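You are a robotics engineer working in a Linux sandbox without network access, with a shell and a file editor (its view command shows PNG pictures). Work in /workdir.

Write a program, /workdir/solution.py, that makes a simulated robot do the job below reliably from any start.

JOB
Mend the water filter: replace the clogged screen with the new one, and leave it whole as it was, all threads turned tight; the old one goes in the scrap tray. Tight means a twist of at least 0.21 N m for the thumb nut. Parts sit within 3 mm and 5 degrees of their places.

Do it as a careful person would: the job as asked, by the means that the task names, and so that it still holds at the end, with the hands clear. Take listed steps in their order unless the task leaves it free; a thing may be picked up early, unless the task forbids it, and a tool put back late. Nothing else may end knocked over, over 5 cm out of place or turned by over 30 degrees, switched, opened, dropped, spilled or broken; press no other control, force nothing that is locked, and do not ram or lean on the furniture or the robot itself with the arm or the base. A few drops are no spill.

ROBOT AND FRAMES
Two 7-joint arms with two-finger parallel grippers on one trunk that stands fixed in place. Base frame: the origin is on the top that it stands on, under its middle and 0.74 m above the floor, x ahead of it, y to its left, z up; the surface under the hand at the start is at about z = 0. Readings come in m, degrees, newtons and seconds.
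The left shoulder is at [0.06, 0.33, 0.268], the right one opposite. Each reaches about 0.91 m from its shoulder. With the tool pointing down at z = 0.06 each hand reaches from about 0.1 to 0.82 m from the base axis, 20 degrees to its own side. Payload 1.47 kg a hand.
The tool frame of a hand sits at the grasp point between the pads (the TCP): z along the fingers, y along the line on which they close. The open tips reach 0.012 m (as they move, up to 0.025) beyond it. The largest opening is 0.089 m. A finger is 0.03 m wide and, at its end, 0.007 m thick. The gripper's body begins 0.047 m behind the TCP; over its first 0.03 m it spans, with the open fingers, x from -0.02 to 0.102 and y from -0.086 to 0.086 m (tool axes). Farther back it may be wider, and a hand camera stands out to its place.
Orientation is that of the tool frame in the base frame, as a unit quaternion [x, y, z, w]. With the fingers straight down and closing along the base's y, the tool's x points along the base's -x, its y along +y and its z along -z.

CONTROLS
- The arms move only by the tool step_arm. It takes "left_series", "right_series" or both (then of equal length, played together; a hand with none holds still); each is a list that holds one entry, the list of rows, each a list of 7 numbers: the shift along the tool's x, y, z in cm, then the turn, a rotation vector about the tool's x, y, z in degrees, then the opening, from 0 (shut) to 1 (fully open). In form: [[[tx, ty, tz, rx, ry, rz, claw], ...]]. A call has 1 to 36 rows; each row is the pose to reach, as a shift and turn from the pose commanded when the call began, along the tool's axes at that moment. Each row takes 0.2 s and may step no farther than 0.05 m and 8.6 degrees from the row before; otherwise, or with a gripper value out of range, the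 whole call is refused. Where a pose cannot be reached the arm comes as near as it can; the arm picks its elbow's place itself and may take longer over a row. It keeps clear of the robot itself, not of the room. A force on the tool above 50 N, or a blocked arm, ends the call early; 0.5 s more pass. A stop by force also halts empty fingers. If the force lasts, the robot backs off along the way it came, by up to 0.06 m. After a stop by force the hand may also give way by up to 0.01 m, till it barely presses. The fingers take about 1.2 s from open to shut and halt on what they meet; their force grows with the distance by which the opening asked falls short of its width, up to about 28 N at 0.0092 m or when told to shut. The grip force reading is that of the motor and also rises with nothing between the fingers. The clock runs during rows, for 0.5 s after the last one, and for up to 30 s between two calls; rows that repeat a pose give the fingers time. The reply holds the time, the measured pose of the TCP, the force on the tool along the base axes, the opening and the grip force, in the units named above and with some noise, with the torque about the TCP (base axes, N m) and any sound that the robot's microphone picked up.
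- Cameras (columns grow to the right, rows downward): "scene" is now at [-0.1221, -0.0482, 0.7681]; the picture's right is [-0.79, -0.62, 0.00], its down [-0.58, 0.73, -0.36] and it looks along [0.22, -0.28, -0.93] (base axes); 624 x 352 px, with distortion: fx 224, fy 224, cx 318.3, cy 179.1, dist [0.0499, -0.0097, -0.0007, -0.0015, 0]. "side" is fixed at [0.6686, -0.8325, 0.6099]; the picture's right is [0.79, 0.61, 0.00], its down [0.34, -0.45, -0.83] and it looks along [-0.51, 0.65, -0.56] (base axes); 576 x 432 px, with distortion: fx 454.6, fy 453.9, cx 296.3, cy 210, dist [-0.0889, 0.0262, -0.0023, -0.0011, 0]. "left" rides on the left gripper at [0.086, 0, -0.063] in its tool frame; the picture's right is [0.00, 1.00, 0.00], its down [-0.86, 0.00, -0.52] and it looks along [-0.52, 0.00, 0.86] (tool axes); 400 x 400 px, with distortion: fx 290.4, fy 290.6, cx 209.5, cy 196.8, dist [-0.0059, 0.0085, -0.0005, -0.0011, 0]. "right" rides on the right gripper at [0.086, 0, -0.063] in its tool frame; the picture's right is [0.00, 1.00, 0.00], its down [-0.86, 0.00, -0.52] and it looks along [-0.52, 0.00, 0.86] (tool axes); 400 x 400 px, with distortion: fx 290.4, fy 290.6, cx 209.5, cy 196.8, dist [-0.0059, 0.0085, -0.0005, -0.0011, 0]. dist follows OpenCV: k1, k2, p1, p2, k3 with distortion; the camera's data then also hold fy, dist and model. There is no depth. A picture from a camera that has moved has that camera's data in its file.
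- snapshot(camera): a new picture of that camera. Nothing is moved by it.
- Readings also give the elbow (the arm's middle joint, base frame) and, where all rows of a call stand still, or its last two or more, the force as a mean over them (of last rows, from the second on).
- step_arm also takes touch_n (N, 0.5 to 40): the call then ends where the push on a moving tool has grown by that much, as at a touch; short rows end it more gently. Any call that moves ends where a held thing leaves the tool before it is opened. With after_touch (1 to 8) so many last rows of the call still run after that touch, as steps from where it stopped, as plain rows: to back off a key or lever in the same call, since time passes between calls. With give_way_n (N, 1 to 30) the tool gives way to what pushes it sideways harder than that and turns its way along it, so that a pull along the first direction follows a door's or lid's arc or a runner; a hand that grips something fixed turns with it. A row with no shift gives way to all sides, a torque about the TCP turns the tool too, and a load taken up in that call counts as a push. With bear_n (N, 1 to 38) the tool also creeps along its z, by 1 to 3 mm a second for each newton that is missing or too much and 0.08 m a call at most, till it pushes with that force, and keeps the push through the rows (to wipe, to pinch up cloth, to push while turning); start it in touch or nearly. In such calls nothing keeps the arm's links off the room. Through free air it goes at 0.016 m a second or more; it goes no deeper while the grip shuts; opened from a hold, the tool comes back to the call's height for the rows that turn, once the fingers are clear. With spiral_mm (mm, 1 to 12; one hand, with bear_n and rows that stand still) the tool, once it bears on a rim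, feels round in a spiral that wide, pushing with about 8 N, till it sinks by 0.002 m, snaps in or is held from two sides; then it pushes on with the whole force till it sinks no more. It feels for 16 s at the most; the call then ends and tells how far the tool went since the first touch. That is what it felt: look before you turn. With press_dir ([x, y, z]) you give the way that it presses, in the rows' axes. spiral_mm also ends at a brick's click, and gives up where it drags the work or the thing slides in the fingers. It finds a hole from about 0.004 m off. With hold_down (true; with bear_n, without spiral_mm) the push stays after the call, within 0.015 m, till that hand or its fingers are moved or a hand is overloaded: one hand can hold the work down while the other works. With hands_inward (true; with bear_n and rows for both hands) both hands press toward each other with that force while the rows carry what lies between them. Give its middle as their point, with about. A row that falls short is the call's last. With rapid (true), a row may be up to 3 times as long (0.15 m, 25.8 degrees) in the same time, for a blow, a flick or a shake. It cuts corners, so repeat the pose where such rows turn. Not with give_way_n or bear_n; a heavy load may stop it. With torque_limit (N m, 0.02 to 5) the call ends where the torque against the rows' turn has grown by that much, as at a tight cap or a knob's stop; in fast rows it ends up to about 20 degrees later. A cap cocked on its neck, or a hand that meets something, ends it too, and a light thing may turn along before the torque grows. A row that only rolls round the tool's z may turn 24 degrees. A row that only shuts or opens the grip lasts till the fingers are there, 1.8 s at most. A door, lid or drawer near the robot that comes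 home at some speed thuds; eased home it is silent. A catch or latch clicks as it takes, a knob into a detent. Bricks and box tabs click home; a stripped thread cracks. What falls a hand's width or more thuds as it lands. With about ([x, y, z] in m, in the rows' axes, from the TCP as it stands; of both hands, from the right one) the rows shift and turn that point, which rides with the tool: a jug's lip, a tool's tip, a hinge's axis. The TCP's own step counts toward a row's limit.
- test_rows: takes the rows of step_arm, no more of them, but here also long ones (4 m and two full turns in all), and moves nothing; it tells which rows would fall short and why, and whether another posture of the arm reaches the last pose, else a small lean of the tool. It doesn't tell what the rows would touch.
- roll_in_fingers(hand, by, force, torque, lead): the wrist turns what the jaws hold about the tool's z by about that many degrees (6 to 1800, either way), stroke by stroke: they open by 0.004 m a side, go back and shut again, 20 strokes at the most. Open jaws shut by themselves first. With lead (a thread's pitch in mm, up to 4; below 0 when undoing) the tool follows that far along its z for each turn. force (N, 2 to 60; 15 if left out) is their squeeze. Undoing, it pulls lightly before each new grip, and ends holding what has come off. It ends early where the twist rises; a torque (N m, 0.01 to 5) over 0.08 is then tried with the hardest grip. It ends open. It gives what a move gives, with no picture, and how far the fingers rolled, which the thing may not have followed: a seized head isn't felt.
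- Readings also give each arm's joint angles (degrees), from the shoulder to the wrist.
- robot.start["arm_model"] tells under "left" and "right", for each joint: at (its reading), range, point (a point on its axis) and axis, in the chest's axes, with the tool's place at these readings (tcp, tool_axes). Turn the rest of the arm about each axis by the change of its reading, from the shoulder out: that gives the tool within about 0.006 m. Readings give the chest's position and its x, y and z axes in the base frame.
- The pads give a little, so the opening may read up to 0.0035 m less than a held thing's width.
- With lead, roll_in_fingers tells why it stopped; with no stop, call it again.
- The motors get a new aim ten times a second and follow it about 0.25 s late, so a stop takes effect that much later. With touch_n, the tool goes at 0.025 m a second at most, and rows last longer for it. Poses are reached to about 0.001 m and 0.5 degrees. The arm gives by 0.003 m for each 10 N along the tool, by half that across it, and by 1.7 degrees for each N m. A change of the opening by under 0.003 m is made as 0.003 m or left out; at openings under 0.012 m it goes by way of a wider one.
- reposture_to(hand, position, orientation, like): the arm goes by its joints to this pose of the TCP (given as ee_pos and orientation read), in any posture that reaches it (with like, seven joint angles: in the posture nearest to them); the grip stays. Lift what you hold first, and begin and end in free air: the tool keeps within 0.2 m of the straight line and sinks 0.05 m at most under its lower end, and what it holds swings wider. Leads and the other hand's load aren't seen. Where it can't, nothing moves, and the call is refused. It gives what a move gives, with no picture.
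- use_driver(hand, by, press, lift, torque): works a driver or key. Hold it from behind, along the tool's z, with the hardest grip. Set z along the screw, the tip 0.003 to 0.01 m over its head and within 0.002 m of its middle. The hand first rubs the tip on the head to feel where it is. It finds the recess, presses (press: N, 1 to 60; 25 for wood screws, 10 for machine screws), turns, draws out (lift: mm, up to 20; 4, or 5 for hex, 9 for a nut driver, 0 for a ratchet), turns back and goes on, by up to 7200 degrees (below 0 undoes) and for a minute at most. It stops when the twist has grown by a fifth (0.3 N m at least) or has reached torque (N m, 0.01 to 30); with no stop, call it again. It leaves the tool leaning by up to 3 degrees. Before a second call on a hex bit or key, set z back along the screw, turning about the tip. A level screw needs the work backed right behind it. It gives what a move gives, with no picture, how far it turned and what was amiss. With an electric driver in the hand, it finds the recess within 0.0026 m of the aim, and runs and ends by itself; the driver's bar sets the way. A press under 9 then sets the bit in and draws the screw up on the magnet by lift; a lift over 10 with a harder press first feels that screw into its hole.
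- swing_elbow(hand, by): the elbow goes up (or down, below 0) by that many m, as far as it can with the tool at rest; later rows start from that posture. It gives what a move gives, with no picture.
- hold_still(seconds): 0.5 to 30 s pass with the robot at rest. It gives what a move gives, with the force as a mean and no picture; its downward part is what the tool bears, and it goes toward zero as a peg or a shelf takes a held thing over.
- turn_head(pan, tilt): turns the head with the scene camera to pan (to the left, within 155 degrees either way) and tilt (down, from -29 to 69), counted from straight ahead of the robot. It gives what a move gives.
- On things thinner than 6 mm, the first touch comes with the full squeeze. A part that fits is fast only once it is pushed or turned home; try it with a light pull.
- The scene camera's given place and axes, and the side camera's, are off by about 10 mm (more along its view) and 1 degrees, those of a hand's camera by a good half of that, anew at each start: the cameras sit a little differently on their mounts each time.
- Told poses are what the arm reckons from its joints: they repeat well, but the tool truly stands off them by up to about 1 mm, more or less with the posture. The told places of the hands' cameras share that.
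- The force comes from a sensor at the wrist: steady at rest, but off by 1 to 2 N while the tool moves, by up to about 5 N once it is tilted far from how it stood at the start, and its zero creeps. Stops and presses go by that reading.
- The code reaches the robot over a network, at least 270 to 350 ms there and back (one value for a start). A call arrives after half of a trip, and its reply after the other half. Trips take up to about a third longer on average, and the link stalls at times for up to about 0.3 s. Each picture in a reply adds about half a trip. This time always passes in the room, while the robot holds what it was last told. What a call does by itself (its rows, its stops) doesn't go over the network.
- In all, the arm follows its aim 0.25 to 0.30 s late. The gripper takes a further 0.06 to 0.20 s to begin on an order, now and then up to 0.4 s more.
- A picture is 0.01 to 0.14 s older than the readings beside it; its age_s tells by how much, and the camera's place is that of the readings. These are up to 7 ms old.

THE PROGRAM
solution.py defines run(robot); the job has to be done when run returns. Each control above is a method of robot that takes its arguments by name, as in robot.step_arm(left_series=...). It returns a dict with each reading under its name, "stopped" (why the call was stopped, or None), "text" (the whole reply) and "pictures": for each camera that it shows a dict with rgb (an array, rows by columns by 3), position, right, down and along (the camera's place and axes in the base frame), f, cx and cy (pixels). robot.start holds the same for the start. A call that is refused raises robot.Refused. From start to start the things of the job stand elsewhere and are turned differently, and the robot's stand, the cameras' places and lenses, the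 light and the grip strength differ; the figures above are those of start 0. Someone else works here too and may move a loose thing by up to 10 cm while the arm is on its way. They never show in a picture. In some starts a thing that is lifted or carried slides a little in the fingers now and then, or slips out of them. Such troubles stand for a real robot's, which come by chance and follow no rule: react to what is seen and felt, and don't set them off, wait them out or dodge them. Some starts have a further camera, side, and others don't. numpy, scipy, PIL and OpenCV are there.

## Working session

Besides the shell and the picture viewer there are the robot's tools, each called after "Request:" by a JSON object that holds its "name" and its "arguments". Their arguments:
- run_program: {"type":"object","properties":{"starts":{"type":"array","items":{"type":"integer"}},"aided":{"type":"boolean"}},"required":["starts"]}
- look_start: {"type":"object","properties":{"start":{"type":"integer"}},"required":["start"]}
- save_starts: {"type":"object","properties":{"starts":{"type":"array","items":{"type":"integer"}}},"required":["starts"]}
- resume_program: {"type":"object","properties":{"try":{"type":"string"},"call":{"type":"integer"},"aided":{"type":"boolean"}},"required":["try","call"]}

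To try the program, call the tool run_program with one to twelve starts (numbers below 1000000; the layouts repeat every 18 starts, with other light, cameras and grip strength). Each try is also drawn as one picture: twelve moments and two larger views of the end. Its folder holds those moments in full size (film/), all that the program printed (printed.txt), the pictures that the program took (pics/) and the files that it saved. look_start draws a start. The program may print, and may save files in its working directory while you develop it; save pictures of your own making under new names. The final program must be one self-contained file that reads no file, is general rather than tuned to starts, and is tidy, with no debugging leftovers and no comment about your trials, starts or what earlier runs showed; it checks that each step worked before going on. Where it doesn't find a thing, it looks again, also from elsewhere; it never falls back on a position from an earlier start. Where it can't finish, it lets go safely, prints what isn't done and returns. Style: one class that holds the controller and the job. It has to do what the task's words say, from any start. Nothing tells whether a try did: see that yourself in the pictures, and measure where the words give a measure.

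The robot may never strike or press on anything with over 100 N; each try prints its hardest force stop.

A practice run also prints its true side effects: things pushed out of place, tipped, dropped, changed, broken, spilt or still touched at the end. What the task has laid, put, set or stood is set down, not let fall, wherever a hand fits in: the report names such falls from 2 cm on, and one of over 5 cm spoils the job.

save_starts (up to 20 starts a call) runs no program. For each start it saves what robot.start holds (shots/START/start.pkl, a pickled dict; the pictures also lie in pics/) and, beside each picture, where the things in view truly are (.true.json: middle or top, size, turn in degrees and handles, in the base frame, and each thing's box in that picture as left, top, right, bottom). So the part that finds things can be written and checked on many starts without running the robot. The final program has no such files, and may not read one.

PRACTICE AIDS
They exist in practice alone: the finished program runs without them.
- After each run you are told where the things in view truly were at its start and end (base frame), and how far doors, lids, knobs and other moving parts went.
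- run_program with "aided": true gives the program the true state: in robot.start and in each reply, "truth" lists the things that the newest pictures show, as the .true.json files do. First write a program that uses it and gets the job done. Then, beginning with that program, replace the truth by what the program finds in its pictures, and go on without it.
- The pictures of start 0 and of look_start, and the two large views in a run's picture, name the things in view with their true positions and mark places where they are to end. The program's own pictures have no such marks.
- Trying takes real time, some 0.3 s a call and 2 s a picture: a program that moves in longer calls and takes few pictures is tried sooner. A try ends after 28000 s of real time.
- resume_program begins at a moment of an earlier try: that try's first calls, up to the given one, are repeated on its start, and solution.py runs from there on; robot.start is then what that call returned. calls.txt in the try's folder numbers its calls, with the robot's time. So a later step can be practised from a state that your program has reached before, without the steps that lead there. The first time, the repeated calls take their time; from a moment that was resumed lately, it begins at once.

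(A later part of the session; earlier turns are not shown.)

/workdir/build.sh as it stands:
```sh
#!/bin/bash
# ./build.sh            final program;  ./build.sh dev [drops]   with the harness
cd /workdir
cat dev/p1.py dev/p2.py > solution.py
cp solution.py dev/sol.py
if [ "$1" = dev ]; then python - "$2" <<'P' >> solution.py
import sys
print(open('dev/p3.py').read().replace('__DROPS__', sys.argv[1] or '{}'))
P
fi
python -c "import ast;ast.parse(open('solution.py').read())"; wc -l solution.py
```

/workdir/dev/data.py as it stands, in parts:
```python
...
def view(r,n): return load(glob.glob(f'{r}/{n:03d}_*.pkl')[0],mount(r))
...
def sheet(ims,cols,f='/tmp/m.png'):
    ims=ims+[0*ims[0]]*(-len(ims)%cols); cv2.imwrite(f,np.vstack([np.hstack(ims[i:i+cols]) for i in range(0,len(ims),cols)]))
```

```bash
cd /workdir && cat dev/p2.py
```

```text
class FilterRepair:
    """Controller and job. One hand does all the work while the other is held up out of its way."""

    def __init__(self, robot):
        self.robot = robot
        self.readings = dict(robot.start)
        self.hand = None
        self.aim = None             # pose last commanded
        self.claw = 1.0
        self.mount = np.zeros(6)    # error of the hand camera's told pose
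        self.axis = None            # place of the filter's stud
        self.tray = None
        self.ground = None
        self.overview = []          # stances and views of the table before the work
        self.parts = {}             # pose in which each part was last seen
        self.lost = set()
        self.refitted = set()
        self.held = None
        self.load = None            # pose of the held part in tool axes
        self.bumps = []             # stances that the hand didn't get down to

    # ------------------------------------------------------------ the arm

    def use(self, hand):
        self.hand = hand
        self.aim = self.tool()

    def tool(self):
        return pose(self.readings[f"{self.hand}_ee_pos"],
                    Rotation.from_quat(self.readings[f"{self.hand}_orientation"]).as_matrix())

    def width(self):
        return self.readings[f"{self.hand}_gripper_width"]

    def bearing(self, place):
        """The yaw at which the wrist is in the middle of its range over this place."""
        return heading(place[:2] - SHOULDER[self.hand])

    def stance(self):
        """The commanded stance, with its yaw counted the way the wrist is wound."""
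        p, R = self.aim.p, self.aim.R
        wound = self.bearing(p) + SIDE[self.hand] * self.readings[f"{self.hand}_joint angles"][6]
        yaw = heading([R[0, 0] - R[1, 1], R[1, 0] + R[0, 1]])
        return np.array([*p, wound + wrap(yaw - wound), heading([-R[2, 2], R[2, 0]])])

    def series(self, path):
        """Poses as rows of a call; their rotation vectors run on past half a turn."""
        rows, twist = [], np.zeros(3)
        for goal in path:
            shift = 100 * (goal.p - self.aim.p) @ self.aim.R
            before, twist = twist, Rotation.from_matrix(self.aim.R.T @ goal.R).as_rotvec(degrees=True)
            if np.linalg.norm(twist - before) > 180:
                twist *= 1 - 360 / np.linalg.norm(twist)
            rows.append([float(number) for number in (*shift, *twist, self.claw)])
        return {f"{self.hand}_series": [rows]}

    def follow(self, path, **options):
        """Moves through the poses; returns why it didn't arrive, or None."""
        for first in range(0, len(path), 34):
            rows = path[first:first + 34]
            start, goal = self.aim, rows[-1]
            self.readings.update(self.robot.step_arm(**self.series(rows + [goal, goal]), **options))
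            now, stop = self.tool(), self.readings["stopped"]
            if not stop and (np.linalg.norm(now.p - goal.p) > 0.008 or angle_between(now.R, goal.R) > 4):
                stop = "it fell short"
            shifted = stop or np.linalg.norm(now.p - start.p) > 0.001
            swung = max(angle_between(start.R, goal.R), angle_between(now.R, goal.R)) > 1
            self.aim = pose(now.p if shifted else goal.p, now.R if swung else goal.R)
            if self.held and (not self.grips(self.held) or "left the tool" in (stop or "")):
                self.note_slip()
            if stop:
                return stop
        return None

    def move(self, *stances, step=0.02):
        stop = self.follow(path_through([self.stance(), *stances], step, 7))
        if stop:
            raise RuntimeError(f"the arm didn't arrive: {stop}")

    def feel_toward(self, stance, step, newtons):
        """Moves until the hand touches something; returns how far it still is from the stance."""
        self.follow(path_through([self.stance(), stance], step, 7), touch_n=newtons)
        return np.linalg.norm(self.tool().p - stance[:3])

    def press_down(self, newtons, **options):
        self.follow([self.aim] * 7, bear_n=newtons, press_dir=(-self.aim.R[2]).tolist(), **options)

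    def set_fingers(self, width):
        self.claw = min(width / WIDEST, 1.0)
        self.follow([self.aim])

    def grips(self, name):
        return abs(self.width() - SHAPES[name].width + 0.001) < 0.005

    def route(self, stance):
        """Up, then across to above the stance, turning only in the free air toward the filter."""
        here, there = hovering(self.stance()), hovering(stance)
        if apart(here, there) < 0.03 and np.abs(here - there)[3:].max() < 20:
            return [here, there]
        inward = [at((end[:2] + self.axis) / 2, *end[2:4], 0) for end in (here, there)]
        return [here, *inward, there]

    def hover_over(self, stance):
        self.move(*self.route(stance))

    def reaches(self, stance):
        path = path_through([self.stance(), *self.route(stance), raised(stance, -0.003)], 0.1, 45)
        return not self.robot.test_rows(**self.series(path)).get(f"{self.hand} hand would fall short")

    def hold_up(self, hand):
        """Folds an arm upward within the upright plane that it already takes up."""
        self.use(hand)
        start, outward = self.aim, unit(self.bearing(self.aim.p))
        wrist = 0.28 * UP
        rise = at(SHOULDER[hand] + 0.15 * outward, 0.84) - (start.p + wrist)
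        path = []
        for share in np.linspace(0, 1, 35)[1:]:
            swing = Rotation.from_rotvec(np.cross(at(outward, 0), UP) * 125 * share ** 1.3, degrees=True)
            path.append(pose(start.p + wrist + share * rise - swing.apply(wrist), swing.as_matrix() @ start.R))
        self.follow(path, touch_n=15)

    # ------------------------------------------------------------ room for the hand

    def bare_around(self, points):
        """How far the bare table extends round points; negative off it."""
        cells = (points[..., :2] - self.axis + MAP_HALF) / MAP_CELL
        return pick_out(self.ground, np.clip(cells, 0, len(self.ground) - 1))

    def columns(self, but):
        """Known obstacles as (place, radius, top)."""
        fixed = [(place, 0.065, 1.0) for place in (HEAD_POST, *SHOULDER.values())] + [(self.axis, 0.035, 0.14)]
        loose = [(part.p, SHAPES[name].width / 2 + 0.015 * is_tipped(part.R), 2 * part.p[2])
                 for name, part in self.parts.items() if name != but and not self.on_filter(name)]
        return fixed + loose

    def awkwardness(self, stance, name):
        """Grows as the hand nears obstacles; whatever isn't bare table counts as a steep mound."""
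        hull = stance[:3] + hand_hull(SHAPES[name].width + FINGER_PLAY) @ downward(*stance[3:]).T
        gaps = [0.57 * hull[:, 2] + 0.82 * self.bare_around(hull)]
        gaps += [np.maximum(apart(hull, place) - radius, hull[:, 2] - top)
                 for place, radius, top in self.columns(name)]
        crowding = np.sum((np.maximum(0.02 - np.min(gaps, 0), 0) / 0.005) ** 2)
        bumped = sum(apart(stance, bump) < 0.02 and np.abs(stance - bump)[3:].max() < 20 for bump in self.bumps)
        return crowding + 60 * bumped + abs(stance[3] - self.bearing(stance)) / 45

    def choose(self, options, name):
        """The cheapest of some (cost, stance) for handling a part that the arm can reach."""
        ranked = sorted(options, key=lambda option: option[0] + self.awkwardness(option[1], name))
        for _, stance in ranked[:200]:
            if self.reaches(stance):
                return stance
        raise LookupError(f"the arm doesn't reach where it has to for the {name}")

    def free_spots(self):
        """Some (cost, place) on the bare table where the held part is easy to take up again."""
        places = table_grid(self.axis, 0.3, 0.01).reshape(-1, 3)
        room = np.min([self.bare_around(places), apart(places, self.tray) - 0.6 * TRAY_WIDTH]
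                      + [apart(places, place) - radius - 0.02 for place, radius, _ in self.columns(self.held)], 0)
        reach = apart(places, SHOULDER[self.hand])
        cost = 30 * apart(places, self.axis) + 300 * np.maximum(
            [0.07 - room, 0.26 - reach, reach - 0.5, 0.2 - apart(places, HEAD_POST),
             0.25 - apart(places, SHOULDER[OTHER[self.hand]])], 0).sum(0)
        spots = []
        for number in np.argsort(cost):
            if room[number] > 0.035 and all(apart(places[number], place) > 0.04 for _, place in spots):
                spots.append((cost[number], places[number]))
            if len(spots) == 10:
                break
        return [(cost + 100 * any(apart(place, bump) < 0.05 for bump in self.bumps), place)
                for cost, place in spots]

    # ------------------------------------------------------------ looking

    def look(self):
        view = view_of(self.robot.snapshot(camera=self.hand)["pictures"][self.hand])
        remount(view, self.mount)
        hide_fingers(view, self.tool(), self.width())
        return view

    def look_from(self, stance):
        self.move(*self.route(stance), stance)
        return self.look()

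    def at_filter(self, z, yaw=0.0, outward=0.0):
        bearing = self.bearing(self.axis)
        return at(self.axis + outward * unit(bearing), z, bearing + yaw, 0)

    def wide_views(self):
        pictures = self.robot.start["pictures"]
        for camera in sorted(pictures, key=lambda camera: camera != "scene"):
            yield view_of(pictures[camera])
        for pan in (0, -50, 50):
            self.robot.turn_head(pan=pan, tilt=62)
            yield view_of(self.robot.snapshot(camera="scene")["pictures"]["scene"])

    def find_filter(self):
        for view in self.wide_views():
            for place in red_knobs(view):
                if self.hand is None:
                    worker = "left" if place[1] > 0 else "right"
                    self.hold_up(OTHER[worker])
                    self.use(worker)
                try:
                    return self.survey(place)
                except RuntimeError as trouble:
                    print(f"Looking again: {trouble}.")
        raise LookupError("the filter wasn't found")

    def survey(self, place):
        """Circles over the nut to calibrate the hand camera, locate the stud and map the table."""
        nut = SHAPES["nut"]
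        self.axis = place
        self.move(raised(self.stance(), max(0, SURVEY_Z + 0.02 - self.aim.p[2])))
        way = 1 if self.stance()[3] > self.bearing(self.aim.p) else -1
        stances = [self.at_filter(SURVEY_Z, way * yaw, out) for yaw, out in ((120, 0), (0, 0.06), (-120, 0))]
        high = [self.look_from(stance) for stance in stances]
        sightings = [best_of(search([view], nut, place, 0.08, floor=BOWL_TOP_Z)) for view in high]
        if min(sighting.score for sighting in sightings) < nut.sure:
            raise RuntimeError("that red spot is not the thumb nut")
        self.axis = np.mean([sighting.p[:2] for sighting in sightings], 0)
        low = [self.look_from(self.at_filter(z, way * yaw, out))
               for z, yaw, out in ((0.19, -90, 0), (0.22, 0, 0.05), (0.17, 0, 0), (0.19, 90, 0))]
        mount = calibrate(high + low, self.axis)
        fit = best_of(search(low, nut, self.axis, 0.02, floor=BOWL_TOP_Z))
        fit = refine(low, nut, fit, (0.001, 0.001, 0.001), (0, 0, 0))
        if mount is None or fit.score < nut.sure:
            raise RuntimeError("the views of the filter don't agree")
        self.mount, self.axis = mount, fit.p[:2]
        self.ground = ground_map(high + low, self.axis)
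        self.overview = list(zip(stances, high))
        self.parts = {name: self.fitted_pose(name) for name in ("nut", "bowl", "old screen")}

    def find_supplies(self):
        views = [view for _, view in self.overview]
        self.find_tray(views)
        model = SHAPES["new screen"]
        self.parts["new screen"] = best_of(search(views, model, self.axis, 0.45, may_lie_at=self.may_lie_at))
        if self.parts["new screen"].score < model.sure:
            self.find("new screen")

    def lookouts(self, changes_only=False):
        """Sets of views of the table: from over the filter, then from farther out."""
        views = []
        for stance, before in self.overview:
            views.append(self.look_from(stance))
            views[-1].before = before if changes_only else None
        yield views
        for direction in range(0, 360, 45):
            place = self.axis + 0.2 * unit(direction)
            bearing = self.bearing(place)
            yaw = bearing + np.clip(wrap(direction + 180 - bearing), YAWS[0], YAWS[-1])
            stance = at(place, SURVEY_Z, yaw, 0)
            if self.bare_around(place) > 0 and self.reaches(stance):
                view = self.look_from(stance)
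                self.ground = np.maximum(self.ground, ground_map([view], self.axis))
                yield [view]

    def find_tray(self, views):
        """Locates the tray in these views, or else from elsewhere."""
        lookouts = self.lookouts()
        while views:
            tray = orange_tray(views, self.axis)
            if tray is not None:
                self.tray = tray
                return
            views = next(lookouts, None)
        raise LookupError("the scrap tray wasn't found")

    def may_lie_at(self, place):
        return (self.bare_around(place) > -0.03 or apart(place, self.axis) < PLATE_RADIUS
                or apart(place, self.tray) < 0.7 * TRAY_WIDTH) and apart(place, self.axis) > 0.035

    def sightings(self, name):
        """Where a lost part may be: standing near its last place, or lying anywhere."""
        model = SHAPES[name]
        yield from search([self.look()], model, self.parts[name].p, 0.14, may_lie_at=self.may_lie_at)[:1]
        for views in self.lookouts(changes_only=name != "new screen"):
            yield from search(views, model, self.axis, 0.55, model.rests, may_lie_at=self.may_lie_at)[:4]

    def find(self, name):
        model, examined = SHAPES[name], []
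        self.set_fingers(WIDEST)
        for guess in self.sightings(name):
            if guess.score > 0.65 * model.sure and all(apart(guess.p, place) > 0.03 for place in examined):
                examined.append(guess.p)
                part = self.examine(name, guess.p)
                if part.score > model.sure:
                    self.parts[name] = part
                    self.lost.discard(name)
                    return
        raise LookupError(f"the {name} wasn't found")

    def examine(self, name, place):
        """Looks at a place from three sides and fits the part there, however it lies."""
        model, bearing, views = SHAPES[name], self.bearing(place), []
        yaws = bearing + np.array(YAWS)
        for wish in bearing + np.array([-105, 0, 105]):
            stance = self.choose([(abs(yaw - wish) / 5 + 100 * back, at(place[:2] + back * unit(yaw), 0.17, yaw, 0))
                                  for yaw, back in lattice(yaws, [0.0, 0.05, 0.12])], name)
            views.append(self.look_from(stance))
            yaws = yaws[np.abs(yaws - stance[3]) > 25]
        floor = TRAY_FLOOR_Z * (apart(place, self.tray) < TRAY_WIDTH / 2)
        resting = best_of(search(views, model, place, 0.04, model.rests, floor))
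        propped = refine(views, model, resting, (0.004, 0.004, 0.004), (10, 10, 10), rounds=24)
        return propped if propped.score > 1.2 * resting.score else resting

    def confirm(self, name, view, slack):
        """Checks that a part lies where it is thought to, and locates it anew."""
        model, expected = SHAPES[name], self.parts[name]
        part = refine_at_rest([view], model, expected, slack)
        if part.score < model.sure or apart(part.p, expected.p) > 3 * slack:
            self.lost.add(name)
            raise RuntimeError(f"the {name} isn't where it was")
        return part

    def has_slid(self, view):
        """Measures how the held part sits in the fingers and tells whether that has changed."""
        model, tool = SHAPES[self.held], self.tool()
        expected = pose(tool.p + tool.R @ self.load.p, tool.R @ self.load.R)
        part = best_of(refine([view], model, expected, (shift, 0.0003, shift), (0, swing, 0), tool.R)
                       for shift, swing in ((0.002, 4), (0.006, 12)))
        shift, sight = part.p - expected.p, expected.p - view.p
        aside = np.linalg.norm(np.cross(shift, sight)) / np.linalg.norm(sight)
        changed = aside > 0.0018 or np.linalg.norm(shift) > 0.006 or lean_of(part.R.T @ expected.R) > 4
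        if changed and part.score > 0.7 * model.sure:
            self.load = pose((part.p - tool.p) @ tool.R * [1, 0, 1], tool.R.T @ part.R)
            return True
        return False

    def height_on_filter(self, name):
        """The height of a part's middle on the stud as the hand sees it, or None if it isn't there."""
        model, view = SHAPES[name], self.look()
        part = best_of(refine([view], model, pose(at(self.axis, model.fitted_z + lift)), (0, 0, 0.002), (1, 1, 0))
                       for lift in (0, 0.004, 0.008))
        return part.p[2] if part.score > 0.6 * model.sure else None

    # ------------------------------------------------------------ where the parts are

    def fitted_pose(self, name):
        return pose(at(self.axis, SHAPES[name].fitted_z))

    def on_filter(self, name):
        return apart(self.parts[name].p, self.axis) < 0.02

    def is_aside(self, name):
        return not self.on_filter(name)

    def is_in_tray(self, name):
        return apart(self.parts[name].p, self.tray) < 0.045 and self.parts[name].p[2] < 0.04

    def is_refitted(self, name):
        return name in self.refitted

    def note_slip(self):
        """A part that slips out over the stud is sought there first, and else on the table."""
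        name, self.held = self.held, None
        self.parts[name] = pose(self.aim.p)
        if self.on_filter(name):
            self.parts[name] = self.fitted_pose(name)
        else:
            self.lost.add(name)
        raise RuntimeError(f"the {name} slipped out of the fingers")

    # ------------------------------------------------------------ taking and placing

    def close_on(self, name):
        self.set_fingers(0)
        if not self.grips(name):
            self.lost.add(name)
            raise RuntimeError(f"the fingers missed the {name}")
        tool, part = self.tool(), self.parts[name]
        skew = skew_of(SHAPES[name], tool.R.T @ part.R)
        self.held, self.load = name, pose((part.p - tool.p) @ tool.R * [1, 0, 1], turn("y", 180 - skew))

    def let_go(self):
        self.held = None
        self.set_fingers(self.width() + 0.02)
        self.move(raised(self.stance(), 0.04), step=0.008)

    def pick_up(self, name):
        """Takes a part from the table, in a grip from which it can best be set upright."""
        model, part = SHAPES[name], self.parts[name]
        bearing, yaws, options = self.bearing(part.p), YAWS, []
        if is_tipped(part.R):
            yaws = [wrap(heading(part.R[:, 2]) + half - bearing) for half in (0, 180)]
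        for yaw, pitch in lattice(bearing + np.array(yaws), PITCHES):
            skew = skew_of(model, downward(yaw, pitch).T @ part.R)
            lean, next_pitch = righting(model, skew)
            cost = 30 * (pitch != 0) + (abs(pitch) + abs(next_pitch)) / 10 + 2 * abs(lean) * (name != "old screen")
            options.append((cost, grip_stance(model, part, yaw, pitch)))
        stance = self.choose(options, name)
        self.hover_over(stance)
        self.set_fingers(model.width + FINGER_PLAY)
        for height, slack in ((0.05, 0.003), (0.0, 0.0015)):
            self.parts[name] = self.confirm(name, self.look(), slack)
            stance = grip_stance(model, self.parts[name], *stance[3:])
            if self.feel_toward(raised(stance, height), 0.005, 4) > 0.004:
                self.bumps.append(stance)
                raise RuntimeError(f"the hand didn't get down to the {name}")
        self.confirm(name, self.look(), 0.0012)
        self.close_on(name)
        self.move(hovering(self.stance()), step=0.012)

    def take_off(self, name):
        """Draws a part up over the stud; the nut is unscrewed first."""
        model, is_nut = SHAPES[name], name == "nut"
        yaw = -72 * is_nut
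        self.hover_over(self.at_filter(CARRY_Z, yaw))
        self.set_fingers(model.width + FINGER_PLAY)
        z = self.height_on_filter(name) if is_nut else model.fitted_z
        if z is None or self.feel_toward(self.at_filter(z + model.depth, yaw), 0.005, 5) > 0.004:
            self.lost.add(name)
            raise RuntimeError(f"the {name} doesn't sit on the filter")
        self.parts[name] = pose(at(self.axis, z))
        self.close_on(name)
        if is_nut:
            self.held = None
            if "come off" not in self.turn_nut(-1, 1.0) or not self.grips(name):
                raise RuntimeError("the nut didn't come off")
            self.held, self.claw = name, 0.0
        self.move(raised(self.stance(), 0.025), step=0.004)
        self.move(hovering(self.stance()), step=0.01)

    def turn_nut(self, way, torque):
        """Turns the nut down (1) or up (-1) until something ends that; returns what did."""
        for _ in range(6):
            self.readings.update(self.robot.roll_in_fingers(
                hand=self.hand, by=1800 * way, force=25, lead=THREAD_PITCH_MM * way, torque=torque))
            self.aim, self.claw = self.tool(), self.width() / WIDEST
            if self.readings["stopped"]:
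                break
        return self.readings["stopped"] or ""

    def carrying(self, place, yaw, pitch):
        """The stance that brings the held part's middle to a place."""
        return np.array([*(place - downward(yaw, pitch) @ self.load.p), yaw, pitch])

    def carry_to(self, spots, floor):
        """Hovers over the best of some (cost, place); returns the stance that sets the part down."""
        model = SHAPES[self.held]
        lean, upright = righting(model, skew_of(model, self.load.R))
        options = []
        for tilt in (0, 15, -15):
            pitch = np.clip(upright + tilt, PITCHES[0], PITCHES[-1])
            z = floor + standing_height(model, downward(0, pitch) @ self.load.R)
            options += [(cost + 20 * abs(tilt), self.carrying(at(place, z), self.bearing(place) + yaw, pitch))
                        for cost, place in spots for yaw in YAWS]
        stance = self.choose(options, self.held)
        self.hover_over(stance)
        R = turn("z", stance[3]) @ turn("y", lean)
        place = stance[:3] + downward(*stance[3:]) @ self.load.p
        self.parts[self.held] = pose(at(place, floor + standing_height(model, R)), R)
        return stance

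    def set_down(self, stance):
        """Lowers the held part until it touches, lets go and rises."""
        blocked = self.feel_toward(raised(stance, 0.012), 0.005, 4) > 0.004
        if blocked or not 0.002 < self.feel_toward(raised(stance, -0.015), 0.0015, 2.5) < 0.023:
            self.bumps.append(stance)
            raise RuntimeError(f"the {self.held} didn't come down on a clear place")
        self.let_go()
        self.move(hovering(self.stance()))

    def put_aside(self, name):
        stance = self.carry_to(self.free_spots(), 0.0)
        if not self.has_slid(self.look()):
            self.set_down(stance)
            self.parts[name] = self.confirm(name, self.look(), 0.003)

    def scrap(self, name):
        tray = self.tray
        spots = [(0, tray)] + [(15, tray + 0.02 * unit(direction)) for direction in range(0, 360, 90)]
        stance = self.carry_to(spots, TRAY_FLOOR_Z)
        view = self.look()
        slid = self.has_slid(view)
        self.find_tray([view])
        if not slid and apart(tray, self.tray) < 0.012:
            self.hover_over(stance)
            self.set_down(stance)
            view = self.look()
            self.parts[name] = self.confirm(name, view, 0.003)
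            self.find_tray([view])

    def thread_on_stud(self, yaw, z, newtons):
        """Lowers the held part over the stud until its middle is at z; returns what is missing."""
        pitch = skew_of(SHAPES[self.held], self.load.R)
        goal = self.carrying(at(self.axis, z), yaw, pitch)
        self.hover_over(goal)
        self.feel_toward(raised(goal, 0.025), 0.005, 4)
        for _ in range(2):
            if self.tool().p[2] - goal[2] < 0.03:
                self.feel_toward(at(self.aim.p, *raised(goal, -0.006)[2:]), 0.0015, 3.5)
            if self.tool().p[2] - goal[2] < 0.003:
                break
            self.press_down(10, spiral_mm=4)
        self.press_down(newtons)
        return self.tool().p[2] - goal[2]

    def seat(self, name):
        """Sets the new screen or the bowl into its seat."""
        model, stance = SHAPES[name], self.at_filter(CARRY_Z)
        self.hover_over(stance)
        self.has_slid(self.look())
        if abs(skew_of(model, self.load.R)) > 20 or self.load.p[2] < 0.005:
            return self.put_aside(name)
        if abs(self.thread_on_stud(stance[3], model.fitted_z, 10)) > 0.003:
            self.back_off(f"the {name} didn't go into its seat")
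            return None if self.has_slid(self.look()) else self.put_aside(name)
        self.parts[name] = self.fitted_pose(name)
        self.refitted.add(name)
        self.let_go()

    def screw_on(self, name):
        """Starts the nut on the stud and turns it tight; it has to sit true in the fingers."""
        model, stance = SHAPES[name], self.at_filter(CARRY_Z, 72)
        self.hover_over(stance)
        self.has_slid(self.look())
        if abs(skew_of(model, self.load.R)) > 4 or abs(self.load.p[0]) > 0.002 or self.load.p[2] > 0.023:
            return self.put_aside(name)
        if self.thread_on_stud(stance[3], STUD_TOP_Z + 0.0005, 4) > 0.005:
            self.back_off("the nut didn't go onto the stud")
            return self.put_aside(name)
        self.held, self.parts[name] = None, self.fitted_pose(name)
        tight = "torque" in self.turn_nut(1, TIGHT_NM)
        self.let_go()
        z = self.height_on_filter(name)
        if not tight or z is None or z > model.fitted_z + 0.0025:
            raise RuntimeError("the nut didn't run down tight")
        self.refitted.add(name)

    # ------------------------------------------------------------ the job

    def back_off(self, trouble):
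        print(f"Trying again: {trouble}.")
        if not self.held and self.claw == 0:
            self.set_fingers(self.width() + 0.02)
        self.follow(path_through([self.stance(), hovering(self.stance())], 0.008, 7))

    def bring(self, name, deliver, is_done):
        """Finds, takes and delivers a part, as often as it needs to be where it belongs."""
        for _ in range(ATTEMPTS):
            try:
                if name in self.lost:
                    self.find(name)
                if not self.held:
                    if is_done(name):
                        return
                    (self.take_off if self.on_filter(name) else self.pick_up)(name)
                deliver(name)
            except RuntimeError as trouble:
                self.back_off(trouble)
        raise LookupError("too many attempts failed")

    def withdraw(self):
        try:
            for _ in range(3):
                if self.held:
                    self.put_aside(self.held)
            if self.hand:
                self.move(raised(hovering(self.stance()), 0.08))
        except (RuntimeError, LookupError, self.robot.Refused) as trouble:
            print(f"While withdrawing: {trouble}.")

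    def run(self):
        steps = [("find the filter", self.find_filter),
                 ("find the tray and the new screen", self.find_supplies),
                 ("take the nut off", lambda: self.bring("nut", self.put_aside, self.is_aside)),
                 ("take the bowl off", lambda: self.bring("bowl", self.put_aside, self.is_aside)),
                 ("scrap the old screen", lambda: self.bring("old screen", self.scrap, self.is_in_tray)),
                 ("fit the new screen", lambda: self.bring("new screen", self.seat, self.is_refitted)),
                 ("fit the bowl", lambda: self.bring("bowl", self.seat, self.is_refitted)),
                 ("tighten the nut", lambda: self.bring("nut", self.screw_on, self.is_refitted))]
        for number, (title, step) in enumerate(steps):
            try:
                step()
            except (RuntimeError, LookupError, self.robot.Refused) as trouble:
                print(f"Stopping: {trouble}. Not done: {', '.join(left for left, _ in steps[number:])}.")
                break
            print(f"Done: {title}.")
        self.withdraw()


def run(robot):
    FilterRepair(robot).run()
```

```bash
cd /workdir && cat dev/p3.py; cat dev/data.py; cat log.sh; cat ed.py; ls runs | tail -20
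```

```text
# ================================================================ development harness
import pickle, time, traceback
TRUE = {"nut": "thumb nut", "bowl": "filter bowl", "old screen": "clogged screen", "new screen": "new screen"}
DROPS = __DROPS__
np.set_printoptions(precision=1, suppress=True)


class Dev(FilterRepair):
    def __init__(self, robot):
        super().__init__(robot)
        self.T, self.count, self.lifts, self.tests = {}, 0, 0, 0
        self.truth(robot.start)
        self.rng = np.random.default_rng(int(abs(robot.start["pictures"]["scene"]["rgb"].astype(int).sum())))
        self.drops = DROPS(self.rng) if callable(DROPS) else DROPS

    def truth(self, r):
        for t in r.get("truth", []):
            if "centre" in t:
                self.T[t["name"]] = t

    def versus(self, name, part):
        t = self.T.get(TRUE[name])
        s = f"{name} at {np.round(part.p * 1000, 1)} lean {lean_of(part.R):.0f} az {heading(part.R[:, 2]):.0f} score {part.score:.2f}"
        return s + (f" | err {1000 * (part.p - t['centre'])} tilt {t['tilt']}" if t else "")

    def follow(self, path, **o):
        try:
            stop = super().follow(path, **o)
        finally:
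            self.truth(self.readings)
        if stop or "bear_n" in o:
            r, h = self.readings, self.hand
            t = self.T.get(TRUE.get(self.held))
            print("   ", r["clock"], self.stance() * [1000, 1000, 1000, 1, 1], "F", r[h + "_wrist_force"], "w", self.width(),
                  [k for k in o if k != "press_dir"], (stop or "")[:90], (t["centre"], t["tilt"]) if t else "")
        return stop

    def look(self):
        r = self.robot.snapshot(camera=self.hand)
        self.truth(r)
        view = view_of(r["pictures"][self.hand])
        remount(view, self.mount)
        hide_fingers(view, self.tool(), self.width())
        self.count += 1
        names = [f.name for f in traceback.extract_stack()]
        tag = next(n for n in names[::-1] if n not in ("look", "look_from", "<listcomp>"))
        d = {k: v for k, v in self.readings.items() if k != "arm_model"}
        d.update(pictures=r["pictures"], T=dict(self.T), hand=self.hand, mount=self.mount, held=self.held, load=self.load, parts=self.parts, axis=self.axis)
        pickle.dump(d, open(f"{self.count:03d}_{tag}.pkl", "wb"))
        return view

    def reaches(self, s):
        self.tests += 1
        return super().reaches(s)

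    def choose(self, options, name):
        self.tests = 0
        s = super().choose(options, name)
        cost = [c for c, o in options if o is s][0]
        print("  choose", name, s * [1000, 1000, 1000, 1, 1], f"rel {s[3] - self.bearing(s):.0f} cost {cost:.0f} awk {self.awkwardness(s, name):.0f} tests {self.tests}")
        return s

    def find_supplies(self):
        super().find_supplies()
        print("  mount", self.mount * [1000, 1000, 1000, 57, 57, 57], self.versus("nut", self.parts["nut"]))
        print("  ", self.versus("new screen", self.parts["new screen"]), "tray", self.tray * 1000)

    def confirm(self, name, view, slack):
        part = refine_at_rest([view], SHAPES[name], self.parts[name], slack)
        print("  confirm", self.count, self.versus(name, part), f"moved {1000 * apart(part.p, self.parts[name].p):.1f}")
        return super().confirm(name, view, slack)

    def sightings(self, name):
        for g in super().sightings(name):
            print("  sighting", self.count, self.versus(name, g))
            yield g

    def examine(self, name, place):
        g = super().examine(name, place)
        print("  examine", self.count, self.versus(name, g))
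        return g

    def has_slid(self, view):
        before = self.load
        r = super().has_slid(view)
        t, tool, m = self.T.get(TRUE[self.held]), self.tool(), SHAPES[self.held]
        print("  SLID" if r else "  held", self.count, self.held, before.p * 1000, f"{skew_of(m, before.R):.0f} ->", self.load.p * 1000, f"{skew_of(m, self.load.R):.0f}",
              f"| true {1000 * (t['centre'] - tool.p) @ tool.R} tilt {t['tilt']} pitch {self.stance()[4]:.0f}" if t else "")
        return r

    def height_on_filter(self, name):
        z = super().height_on_filter(name)
        print("  height", self.count, name, z and round(z, 4), self.T.get(TRUE[name], {}).get("centre"))
        return z

    def thread_on_stud(self, *a):
        r = super().thread_on_stud(*a)
        print(f"  threaded {self.held} missing {1000 * r:.1f}")
        return r

    def turn_nut(self, way, torque):
        r = super().turn_nut(way, torque)
        self.truth(self.readings)
        print("  turn", self.readings["clock"], r, self.stance() * [1000, 1000, 1000, 1, 1], self.width(), self.T.get("thumb nut", {}).get("centre"))
        return r

    def close_on(self, name):
        super().close_on(name)
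        self.lifts += 1
        self.fuse = self.drops.get((name, self.on_filter(name)))

    def move(self, *stances, step=0.02):
        """Opens the fingers after so much way with a part, to practise the recovery."""
        if self.held and getattr(self, "fuse", None) is not None:
            path, last = path_through([self.stance(), *stances], step, 7), self.aim.p
            for k, q in enumerate(path):
                self.fuse -= np.linalg.norm(q.p - last)
                last = q.p
                if self.fuse < 0:
                    self.drops = {key: v for key, v in self.drops.items() if key[0] != self.held or (key[1] is False and (self.held, True) in self.drops)}
                    self.fuse = None
                    self.follow(path[:k + 1])
                    here = self.stance()
                    if here[2] > 0.19 or apart(here, self.axis) > 0.05:
                        self.follow(path_through([here, here + [0, 0, 0, 0, self.rng.uniform(-25, 25)]], 0.02, 7))
                    name, self.held = self.held, None
                    self.set_fingers(self.width() + 0.012)
                    self.follow(path_through([self.stance(), here], 0.02, 7))
                    self.held = name
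                    print("  DROP", name, self.T.get(TRUE[name]))
                    self.note_slip()
        return super().move(*stances, step=step)


def run(robot):
    job = Dev(robot)
    try:
        job.run()
    except Exception:
        traceback.print_exc(file=__import__("sys").stdout)
    print(" " * 3000)
import glob,pickle,os,time
from sol import *
NAME={'nut':'thumb nut','bowl':'filter bowl','old screen':'clogged screen','new screen':'new screen','tray':'scrap tray'}
SHORT={'nut':'nut','bowl':'bowl','old':'old screen','new':'new screen'}
def load(f,m=None,cam=None):
    d=pickle.load(open(f,'rb')); h=d['hand']; v=view_of(d['pictures'][cam or h]); v.d=d; v.f=f
    if m is not None: remount(v,m)
    if not cam:
        v.tool=pose(d[h+'_ee_pos'],Rotation.from_quat(d[h+'_orientation']).as_matrix()); v.opening=d[h+'_gripper_width']
        hide_fingers(v,v.tool,v.opening)
    return v
def mount(r):
    f=f'dev/m_{os.path.basename(r)}.npy'
    return np.load(f) if os.path.exists(f) else pickle.load(open(sorted(glob.glob(r+'/*.pkl'))[-1],'rb'))['mount']
def views(r,pat): m=mount(r); return [load(f,m) for f in sorted(glob.glob(f'{r}/*_{pat}.pkl'))]
def view(r,n): return load(glob.glob(f'{r}/{n:03d}_*.pkl')[0],mount(r))
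RUNS=sorted(glob.glob('runs/00[678]_*'))
def draw(v,model,g,size=300,zoom=None):
    _,_,px,n=outline(v,model,g.p[None],g.R[None]); c=(px.min(0)+px.max(0))/2; z=zoom or size/(np.ptp(px,axis=0).max()*1.4)
    M=np.float32([[z,0,size/2-z*c[0]],[0,z,size/2-z*c[1]]])
    im=cv2.warpAffine((255*(v.rgb/255)**0.7).astype(np.uint8)[:,:,::-1],M,(size,size),flags=cv2.INTER_CUBIC)
    for a,b in zip(px*z+M[:,2],n):
        cv2.line(im,tuple(np.rint(a).astype(int).tolist()),tuple(np.rint(a+3*b/(np.linalg.norm(b)+1e-9)).astype(int).tolist()),(0,255,0),1)
    return im
def sheet(ims,cols,f='/tmp/m.png'):
    ims=ims+[0*ims[0]]*(-len(ims)%cols); cv2.imwrite(f,np.vstack([np.hstack(ims[i:i+cols]) for i in range(0,len(ims),cols)]))
#!/bin/bash
for d in "$@"; do echo "== $d"; grep -v '^ *$' runs/$d/printed.txt | sed 's/stopped in row [0-9]* (\w* hand): //; s/force on the tool changed by as much as was asked[^(]*/touch /; s/  */ /g' | cut -c1-220; done
def sub(f,*pairs):
    s=open(f).read()
    for a,b in zip(pairs[::2],pairs[1::2]):
        assert s.count(a)==1,(s.count(a),a)
        s=s.replace(a,b)
    open(f,'w').write(s)
011_start2
012_start0
012_start15
012_start2
013_start2
013_start7
014_start225
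014_start7
015_start2016
015_start2017
015_start2019
015_start2020
015_start2021
015_start2022
015_start2024
015_start2026
015_start2028
015_start2030
015_start2031
015_start2033
```

```bash
cd /workdir && ./build.sh dev
```

```text
1280 solution.py
```

Request:
{"name": "run_program", "arguments": {"starts": [2030], "aided": true}}

```text
start 2030: the program ran to its end; ended at 754 s after 247 calls; force stops 0; side effects: none; picture: runs/016_start2030/film.png
truly, at the start (base frame, m): new screen middle [0.174, 0.017, 0.031], turned -39.0 degrees; filter bowl middle [0.24, -0.163, 0.083], turned -45.0 degrees; thumb nut middle [0.24, -0.163, 0.128], turned -45.0 degrees; clogged screen middle [0.24, -0.163, 0.079], turned -45.0 degrees; scrap tray top [0.378, -0.293, 0.004], turned -72.0 degrees; leaflet middle [0.456, -0.067, 0.133], turned -47.0 degrees
truly, at the end (base frame, m): new screen middle [0.24, -0.163, 0.079], turned -66.0 degrees; filter bowl middle [0.191, 0.107, 0.027], turned -11.0 degrees; thumb nut middle [0.302, -0.443, 0.01], turned 140.0 degrees; clogged screen middle [0.382, -0.275, 0.035], turned -3.0 degrees; scrap tray top [0.378, -0.293, 0.004], turned -72.0 degrees
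```

```bash
cd /workdir && ./log.sh 016_start2030 | sed -n '1,110p' | cut -c1-190
```

```text
== 016_start2030
Done: find the filter.
 mount [-3.6 -3.7 -4.7 -0.5 0.1 0.4] nut at [ 240.7 -162.5 127.9] lean 0 az 0 score 0.00 | err [ 0.7 0.5 -0.1] tilt 0
 new screen at [173.1 17. 31. ] lean 0 az 0 score 0.37 | err [-0.9 -0. -0. ] tilt 0 tray [ 382.2 -294.3]
Done: find the tray and the new screen.
 height 8 nut 0.1279 [0.24, -0.163, 0.128]
 turn 257.6 it has come off its thread and is still held [ 240.5 -162.9 159. 263. -0.6] 0.032 [0.24, -0.163, 0.14]
 choose nut [ 301. -442.7 28.5 -25.1 0. ] rel -0 cost 9 awk 0 tests 1
 held 9 nut [-0.3 -0. 18.6] 0 -> [-0.3 -0. 18.6] 0 | true [-0.5 -0. 18.3] tilt 2 pitch -0
 287.1 [ 301.6 -443.2 28.5 -25.1 0. ] F [0.7, 0.0, -0.1] w 0.032 ['touch_n'] the touch ([0.302, -0.443, 0.01], 1)
 confirm 10 nut at [ 301.1 -443. 9.9] lean 0 az 0 score 0.66 | err [-0.9 0. -0.1] tilt 0 moved 0.6
Done: take the nut off.
 choose bowl [200.8 117.9 54.1 72.5 0.1] rel 0 cost 10 awk 0 tests 1
 held 11 bowl [-0.5 -0. 19.8] 0 -> [-0.5 -0. 19.8] 0 | true [-1. 0. 20.2] tilt 0 pitch 0
 331.3 [201.3 117.4 55.1 72.5 0.1] F [0.2, 0.4, 0.7] w 0.052 ['touch_n'] the touch ([0.201, 0.117, 0.035], 0)
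 confirm 12 bowl at [201.3 116.9 34.3] lean 0 az 0 score 0.32 | err [ 0.3 -0.1 -0.7] tilt 0 moved 0.8
Done: take the bowl off.
 choose old screen [ 382.2 -273.8 58.8 84.8 -0.2] rel 75 cost 15 awk 52 tests 1
 held 13 old screen [-0.4 -0. 23.8] -0 -> [-0.4 -0. 23.8] -0 | true [-0.6 0.1 24.1] tilt 0 pitch -0
 375.0 [ 382.2 -274.3 58.6 84.8 -0.2] F [0.4, 0.2, 0.8] w 0.036 ['touch_n'] the touch ([0.382, -0.275, 0.035], 0)
 confirm 14 old screen at [ 382.8 -275.2 35. ] lean 0 az 0 score 0.36 | err [ 0.8 -0.2 0. ] tilt 0 moved 1.1
Done: scrap the old screen.
 choose new screen [173.1 17. 55. 71.9 0. ] rel 0 cost 0 awk 0 tests 1
 confirm 15 new screen at [173.5 16.2 31. ] lean 0 az 0 score 0.39 | err [-0.5 -0.8 -0. ] tilt 0 moved 0.8
 confirm 16 new screen at [173.5 16.6 31. ] lean 0 az 0 score 0.41 | err [-0.5 -0.4 -0. ] tilt 0 moved 0.4
 confirm 17 new screen at [173.7 16.6 31. ] lean 0 az 0 score 0.35 | err [-0.3 -0.4 -0. ] tilt 0 moved 0.2
 held 18 new screen [ 0. 0. 23.9] -0 -> [ 0. 0. 23.9] -0 | true [-1. -0.2 24.1] tilt 0 pitch -0
 419.8 [ 241.2 -161.9 112. 42.8 -0.2] F [0.4, 0.7, 0.3] w 0.0355 ['touch_n'] the touch ([0.241, -0.162, 0.088], 0)
 426.5 [ 241. -163.6 103.1 42.8 -0.2] F [-0.2, 1.2, 0.9] w 0.0355 ['bear_n', 'spiral_mm'] it sank and bears again, or is held from two sides; the com ([0.241, -0.164, 0.079], 1)
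 427.9 [ 241. -163.5 103.1 42.8 -0.2] F [0.0, 0.0, 0.7] w 0.0352 ['touch_n'] the touch ([0.241, -0.164, 0.079], 1)
 430.6 [ 241. -163.5 103.1 42.8 -0.2] F [-3.3, -0.4, 10.1] w 0.0352 ['bear_n'] ([0.241, -0.163, 0.079], 0)
 threaded new screen missing 0.1
Done: fit the new screen.
 choose bowl [201.3 116.9 54.3 72.5 0. ] rel 0 cost 0 awk 0 tests 1
 confirm 19 bowl at [201.3 117. 34.3] lean 0 az 0 score 0.32 | err [ 0.3 -0. -0.7] tilt 0 moved 0.1
 confirm 20 bowl at [207.2 122.8 34.3] lean 0 az 0 score 0.07 | err [-54.8 -29.2 -0.7] tilt 0 moved 8.3
Trying again: the bowl isn't where it was.
 sighting 21 bowl at [262.5 152.4 34.3] lean 0 az 0 score 0.33 | err [ 0.5 0.4 -0.7] tilt 0
 choose bowl [262.5 152.4 170. -37.8 0. ] rel -105 cost 0 awk 2 tests 1
 choose bowl [262.5 152.4 170. 67.2 0. ] rel 0 cost 0 awk 0 tests 1
 choose bowl [262.5 152.4 170. 172.2 0. ] rel 105 cost 0 awk 2 tests 1
 examine 24 bowl at [262.3 152.2 34.3] lean 0 az 0 score 0.28 | err [ 0.3 0.2 -0.7] tilt 0
 choose bowl [262.3 152.2 54.3 157.2 0. ] rel 90 cost 0 awk 2 tests 1
 confirm 25 bowl at [262.6 152.4 34.3] lean 0 az 0 score 0.33 | err [ 0.6 0.4 -0.7] tilt 0 moved 0.4
 confirm 26 bowl at [262.8 152.4 34.3] lean 0 az 0 score 0.39 | err [ 0.8 0.4 -0.7] tilt 0 moved 0.1
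 confirm 27 bowl at [263.2 152.1 34.3] lean 0 az 0 score 0.39 | err [ 1.2 0.1 -0.7] tilt 0 moved 0.5
 held 28 bowl [-0.1 -0. 21. ] -0 -> [-0.1 -0. 21. ] -0 | true [14.1 -1.2 45.2] tilt 27 pitch 1
 520.5 [ 241.4 -161.4 197.7 42.8 -0.1] F [0.4, 0.2, 0.0] w 0.0505 ['touch_n'] the touch ([0.255, -0.148, 0.155], 39)
 530.0 [ 262.7 -140. 130.7 42.9 7.3] F [0.2, 0.1, 0.0] w 0.0505 ['bear_n', 'spiral_mm'] it fell short ([0.281, -0.123, 0.091], 46)
 534.2 [ 263.3 -139. 111.2 42.8 2.3] F [1.9, 1.4, 0.7] w 0.0505 ['touch_n'] the touch ([0.278, -0.124, 0.069], 41)
 540.4 [ 276.2 -127.3 84.7 42.9 4.7] F [1.5, 1.0, 1.3] w 0.0505 ['bear_n', 'spiral_mm'] it sank and bears again, or is held from two sides; the com ([0.293, -0.111, 0.044], 43)
 543.0 [ 276.2 -127.3 84.7 42.9 4.7] F [-1.3, -1.0, 7.6] w 0.0505 ['bear_n'] ([0.293, -0.111, 0.044], 43)
 threaded bowl missing -19.4
Trying again: the bowl didn't go into its seat.
 SLID 29 bowl [-0.1 -0. 21. ] -0 -> [19.9 0. 36.1] -39 | true [18.4 -0.6 43.7] tilt 41 pitch 5
 SLID 30 bowl [19.9 0. 36.1] -39 -> [17.9 -0. 43.3] -39 | true [18.5 -0.7 43.9] tilt 36 pitch -0
 choose bowl [177.8 64.2 39.8 73.4 52.1] rel 0 cost 8 awk 0 tests 1
 held 31 bowl [17.9 -0. 43.3] -39 -> [17.9 -0. 43.3] -39 | true [18.6 0. 44. ] tilt 88 pitch 52
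 567.2 [177.7 64.6 39.1 73.4 52.1] F [0.5, 0.2, 0.9] w 0.0505 ['touch_n'] the touch ([0.191, 0.108, 0.027], 89)
 confirm 32 bowl at [189.1 106.1 27.3] lean 91 az -108 score 0.18 | err [-1.9 -0.9 0.3] tilt 91 moved 2.1
Trying again: the bowl isn't where it was.
 sighting 33 bowl at [286. 101.5 34.3] lean 0 az 0 score 0.11 | err [95. -5.5 7.3] tilt 91
 sighting 36 bowl at [209.3 164.5 27.3] lean 91 az 70 score 0.27 | err [18.3 57.5 0.3] tilt 91
 choose bowl [209.3 164.5 170. -31.8 0. ] rel -105 cost 0 awk 2 tests 1
 choose bowl [209.3 164.5 170. 73.2 0. ] rel 0 cost 0 awk 0 tests 1
 choose bowl [209.3 164.5 170. 178.2 0. ] rel 105 cost 0 awk 2 tests 1
 examine 39 bowl at [207.6 163.3 27.3] lean 91 az 73 score 0.21 | err [16.6 56.3 0.3] tilt 91
 sighting 39 bowl at [ 378.8 -292.9 27.3] lean 91 az -119 score 0.16 | err [ 187.8 -399.9 0.3] tilt 91
 choose bowl [ 378.8 -292.9 170. -98.4 0. ] rel -105 cost 0 awk 2 tests 1
 choose bowl [ 378.8 -292.9 170. 6.6 0. ] rel 0 cost 0 awk 0 tests 1
 choose bowl [ 378.8 -292.9 170. 111.6 0. ] rel 105 cost 0 awk 2 tests 1
 examine 42 bowl at [ 398.5 -316.2 31.3] lean 91 az -79 score 0.17 | err [ 207.5 -423.2 4.3] tilt 91
 sighting 42 bowl at [ 404. -263.2 27.3] lean 91 az 38 score 0.15 | err [ 213. -370.2 0.3] tilt 91
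 choose bowl [ 404. -263.2 170. -94. 0. ] rel -105 cost 0 awk 2 tests 1
 choose bowl [ 404. -263.2 170. 11. 0. ] rel 0 cost 0 awk 0 tests 1
 choose bowl [ 404. -263.2 170. 116. 0. ] rel 105 cost 0 awk 2 tests 1
 examine 45 bowl at [ 402.4 -275.8 31.3] lean 91 az 16 score 0.18 | err [ 211.4 -382.8 4.3] tilt 91
 sighting 45 bowl at [ 407.8 -241.3 27.3] lean 91 az 59 score 0.14 | err [ 216.8 -348.3 0.3] tilt 91
 sighting 46 bowl at [ 17.8 257.9 27.3] lean 91 az 44 score 0.42 | err [-173.2 150.9 0.3] tilt 91
 choose bowl [108.5 179.3 170. -40.9 0. ] rel -125 cost 18 awk 3 tests 1
 choose bowl [135.7 235.2 170. -10.9 0. ] rel -93 cost 33 awk 127 tests 12
Stopping: the arm doesn't reach where it has to for the bowl. Not done: fit the bowl, tighten the nut.
```

```bash
cd /workdir && ls runs/016_start2030 | head -80 | tr '\n' ' '; cat > /tmp/a.py <<'E'
import sys; sys.path.insert(0,'dev')
from data import *
r='runs/016_start2030'
ims=[]
for n in (27,28,29,31,32,33,36,37,38,39,46,34):
    v=view(r,n); im=v.rgb.astype(np.uint8)[:,:,::-1].copy(); cv2.putText(im,str(n),(5,20),0,0.7,(0,255,0),2); ims.append(im)
    print(n,v.d['T']['filter bowl']['centre'],v.d['T']['filter bowl']['tilt'],v.d['clock'])
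sheet(ims,4)
E
python /tmp/a.py
```

```text
001_survey.pkl 002_survey.pkl 003_survey.pkl 004_survey.pkl 005_survey.pkl 006_survey.pkl 007_survey.pkl 008_height_on_filter.pkl 009_put_aside.pkl 010_put_aside.pkl 011_put_aside.pkl 012_put_aside.pkl 013_scrap.pkl 014_scrap.pkl 015_pick_up.pkl 016_pick_up.pkl 017_pick_up.pkl 018_seat.pkl 019_pick_up.pkl 020_pick_up.pkl 021_sightings.pkl 022_examine.pkl 023_examine.pkl 024_examine.pkl 025_pick_up.pkl 026_pick_up.pkl 027_pick_up.pkl 028_seat.pkl 029_seat.pkl 030_seat.pkl 031_put_aside.pkl 032_put_aside.pkl 033_sightings.pkl 034_lookouts.pkl 035_lookouts.pkl 036_lookouts.pkl 037_examine.pkl 038_examine.pkl 039_examine.pkl 040_examine.pkl 041_examine.pkl 042_examine.pkl 043_examine.pkl 044_examine.pkl 045_examine.pkl 046_lookouts.pkl 047_examine.pkl 048_examine.pkl calls.txt film film.png pics printed.txt solution.py 27 [0.262, 0.152, 0.035] 0 503.1
28 [0.251, -0.15, 0.168] 27 516.3
29 [0.292, -0.112, 0.165] 41 547.5
31 [0.191, 0.108, 0.198] 88 556.0
32 [0.191, 0.107, 0.027] 91 574.4
33 [0.191, 0.107, 0.027] 91 578.2
36 [0.191, 0.107, 0.027] 91 599.5
37 [0.191, 0.107, 0.027] 91 617.7
38 [0.191, 0.107, 0.027] 91 628.9
39 [0.191, 0.107, 0.027] 91 639.9
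46 [0.191, 0.107, 0.027] 91 714.6
34 [0.191, 0.107, 0.027] 91 586.7
```

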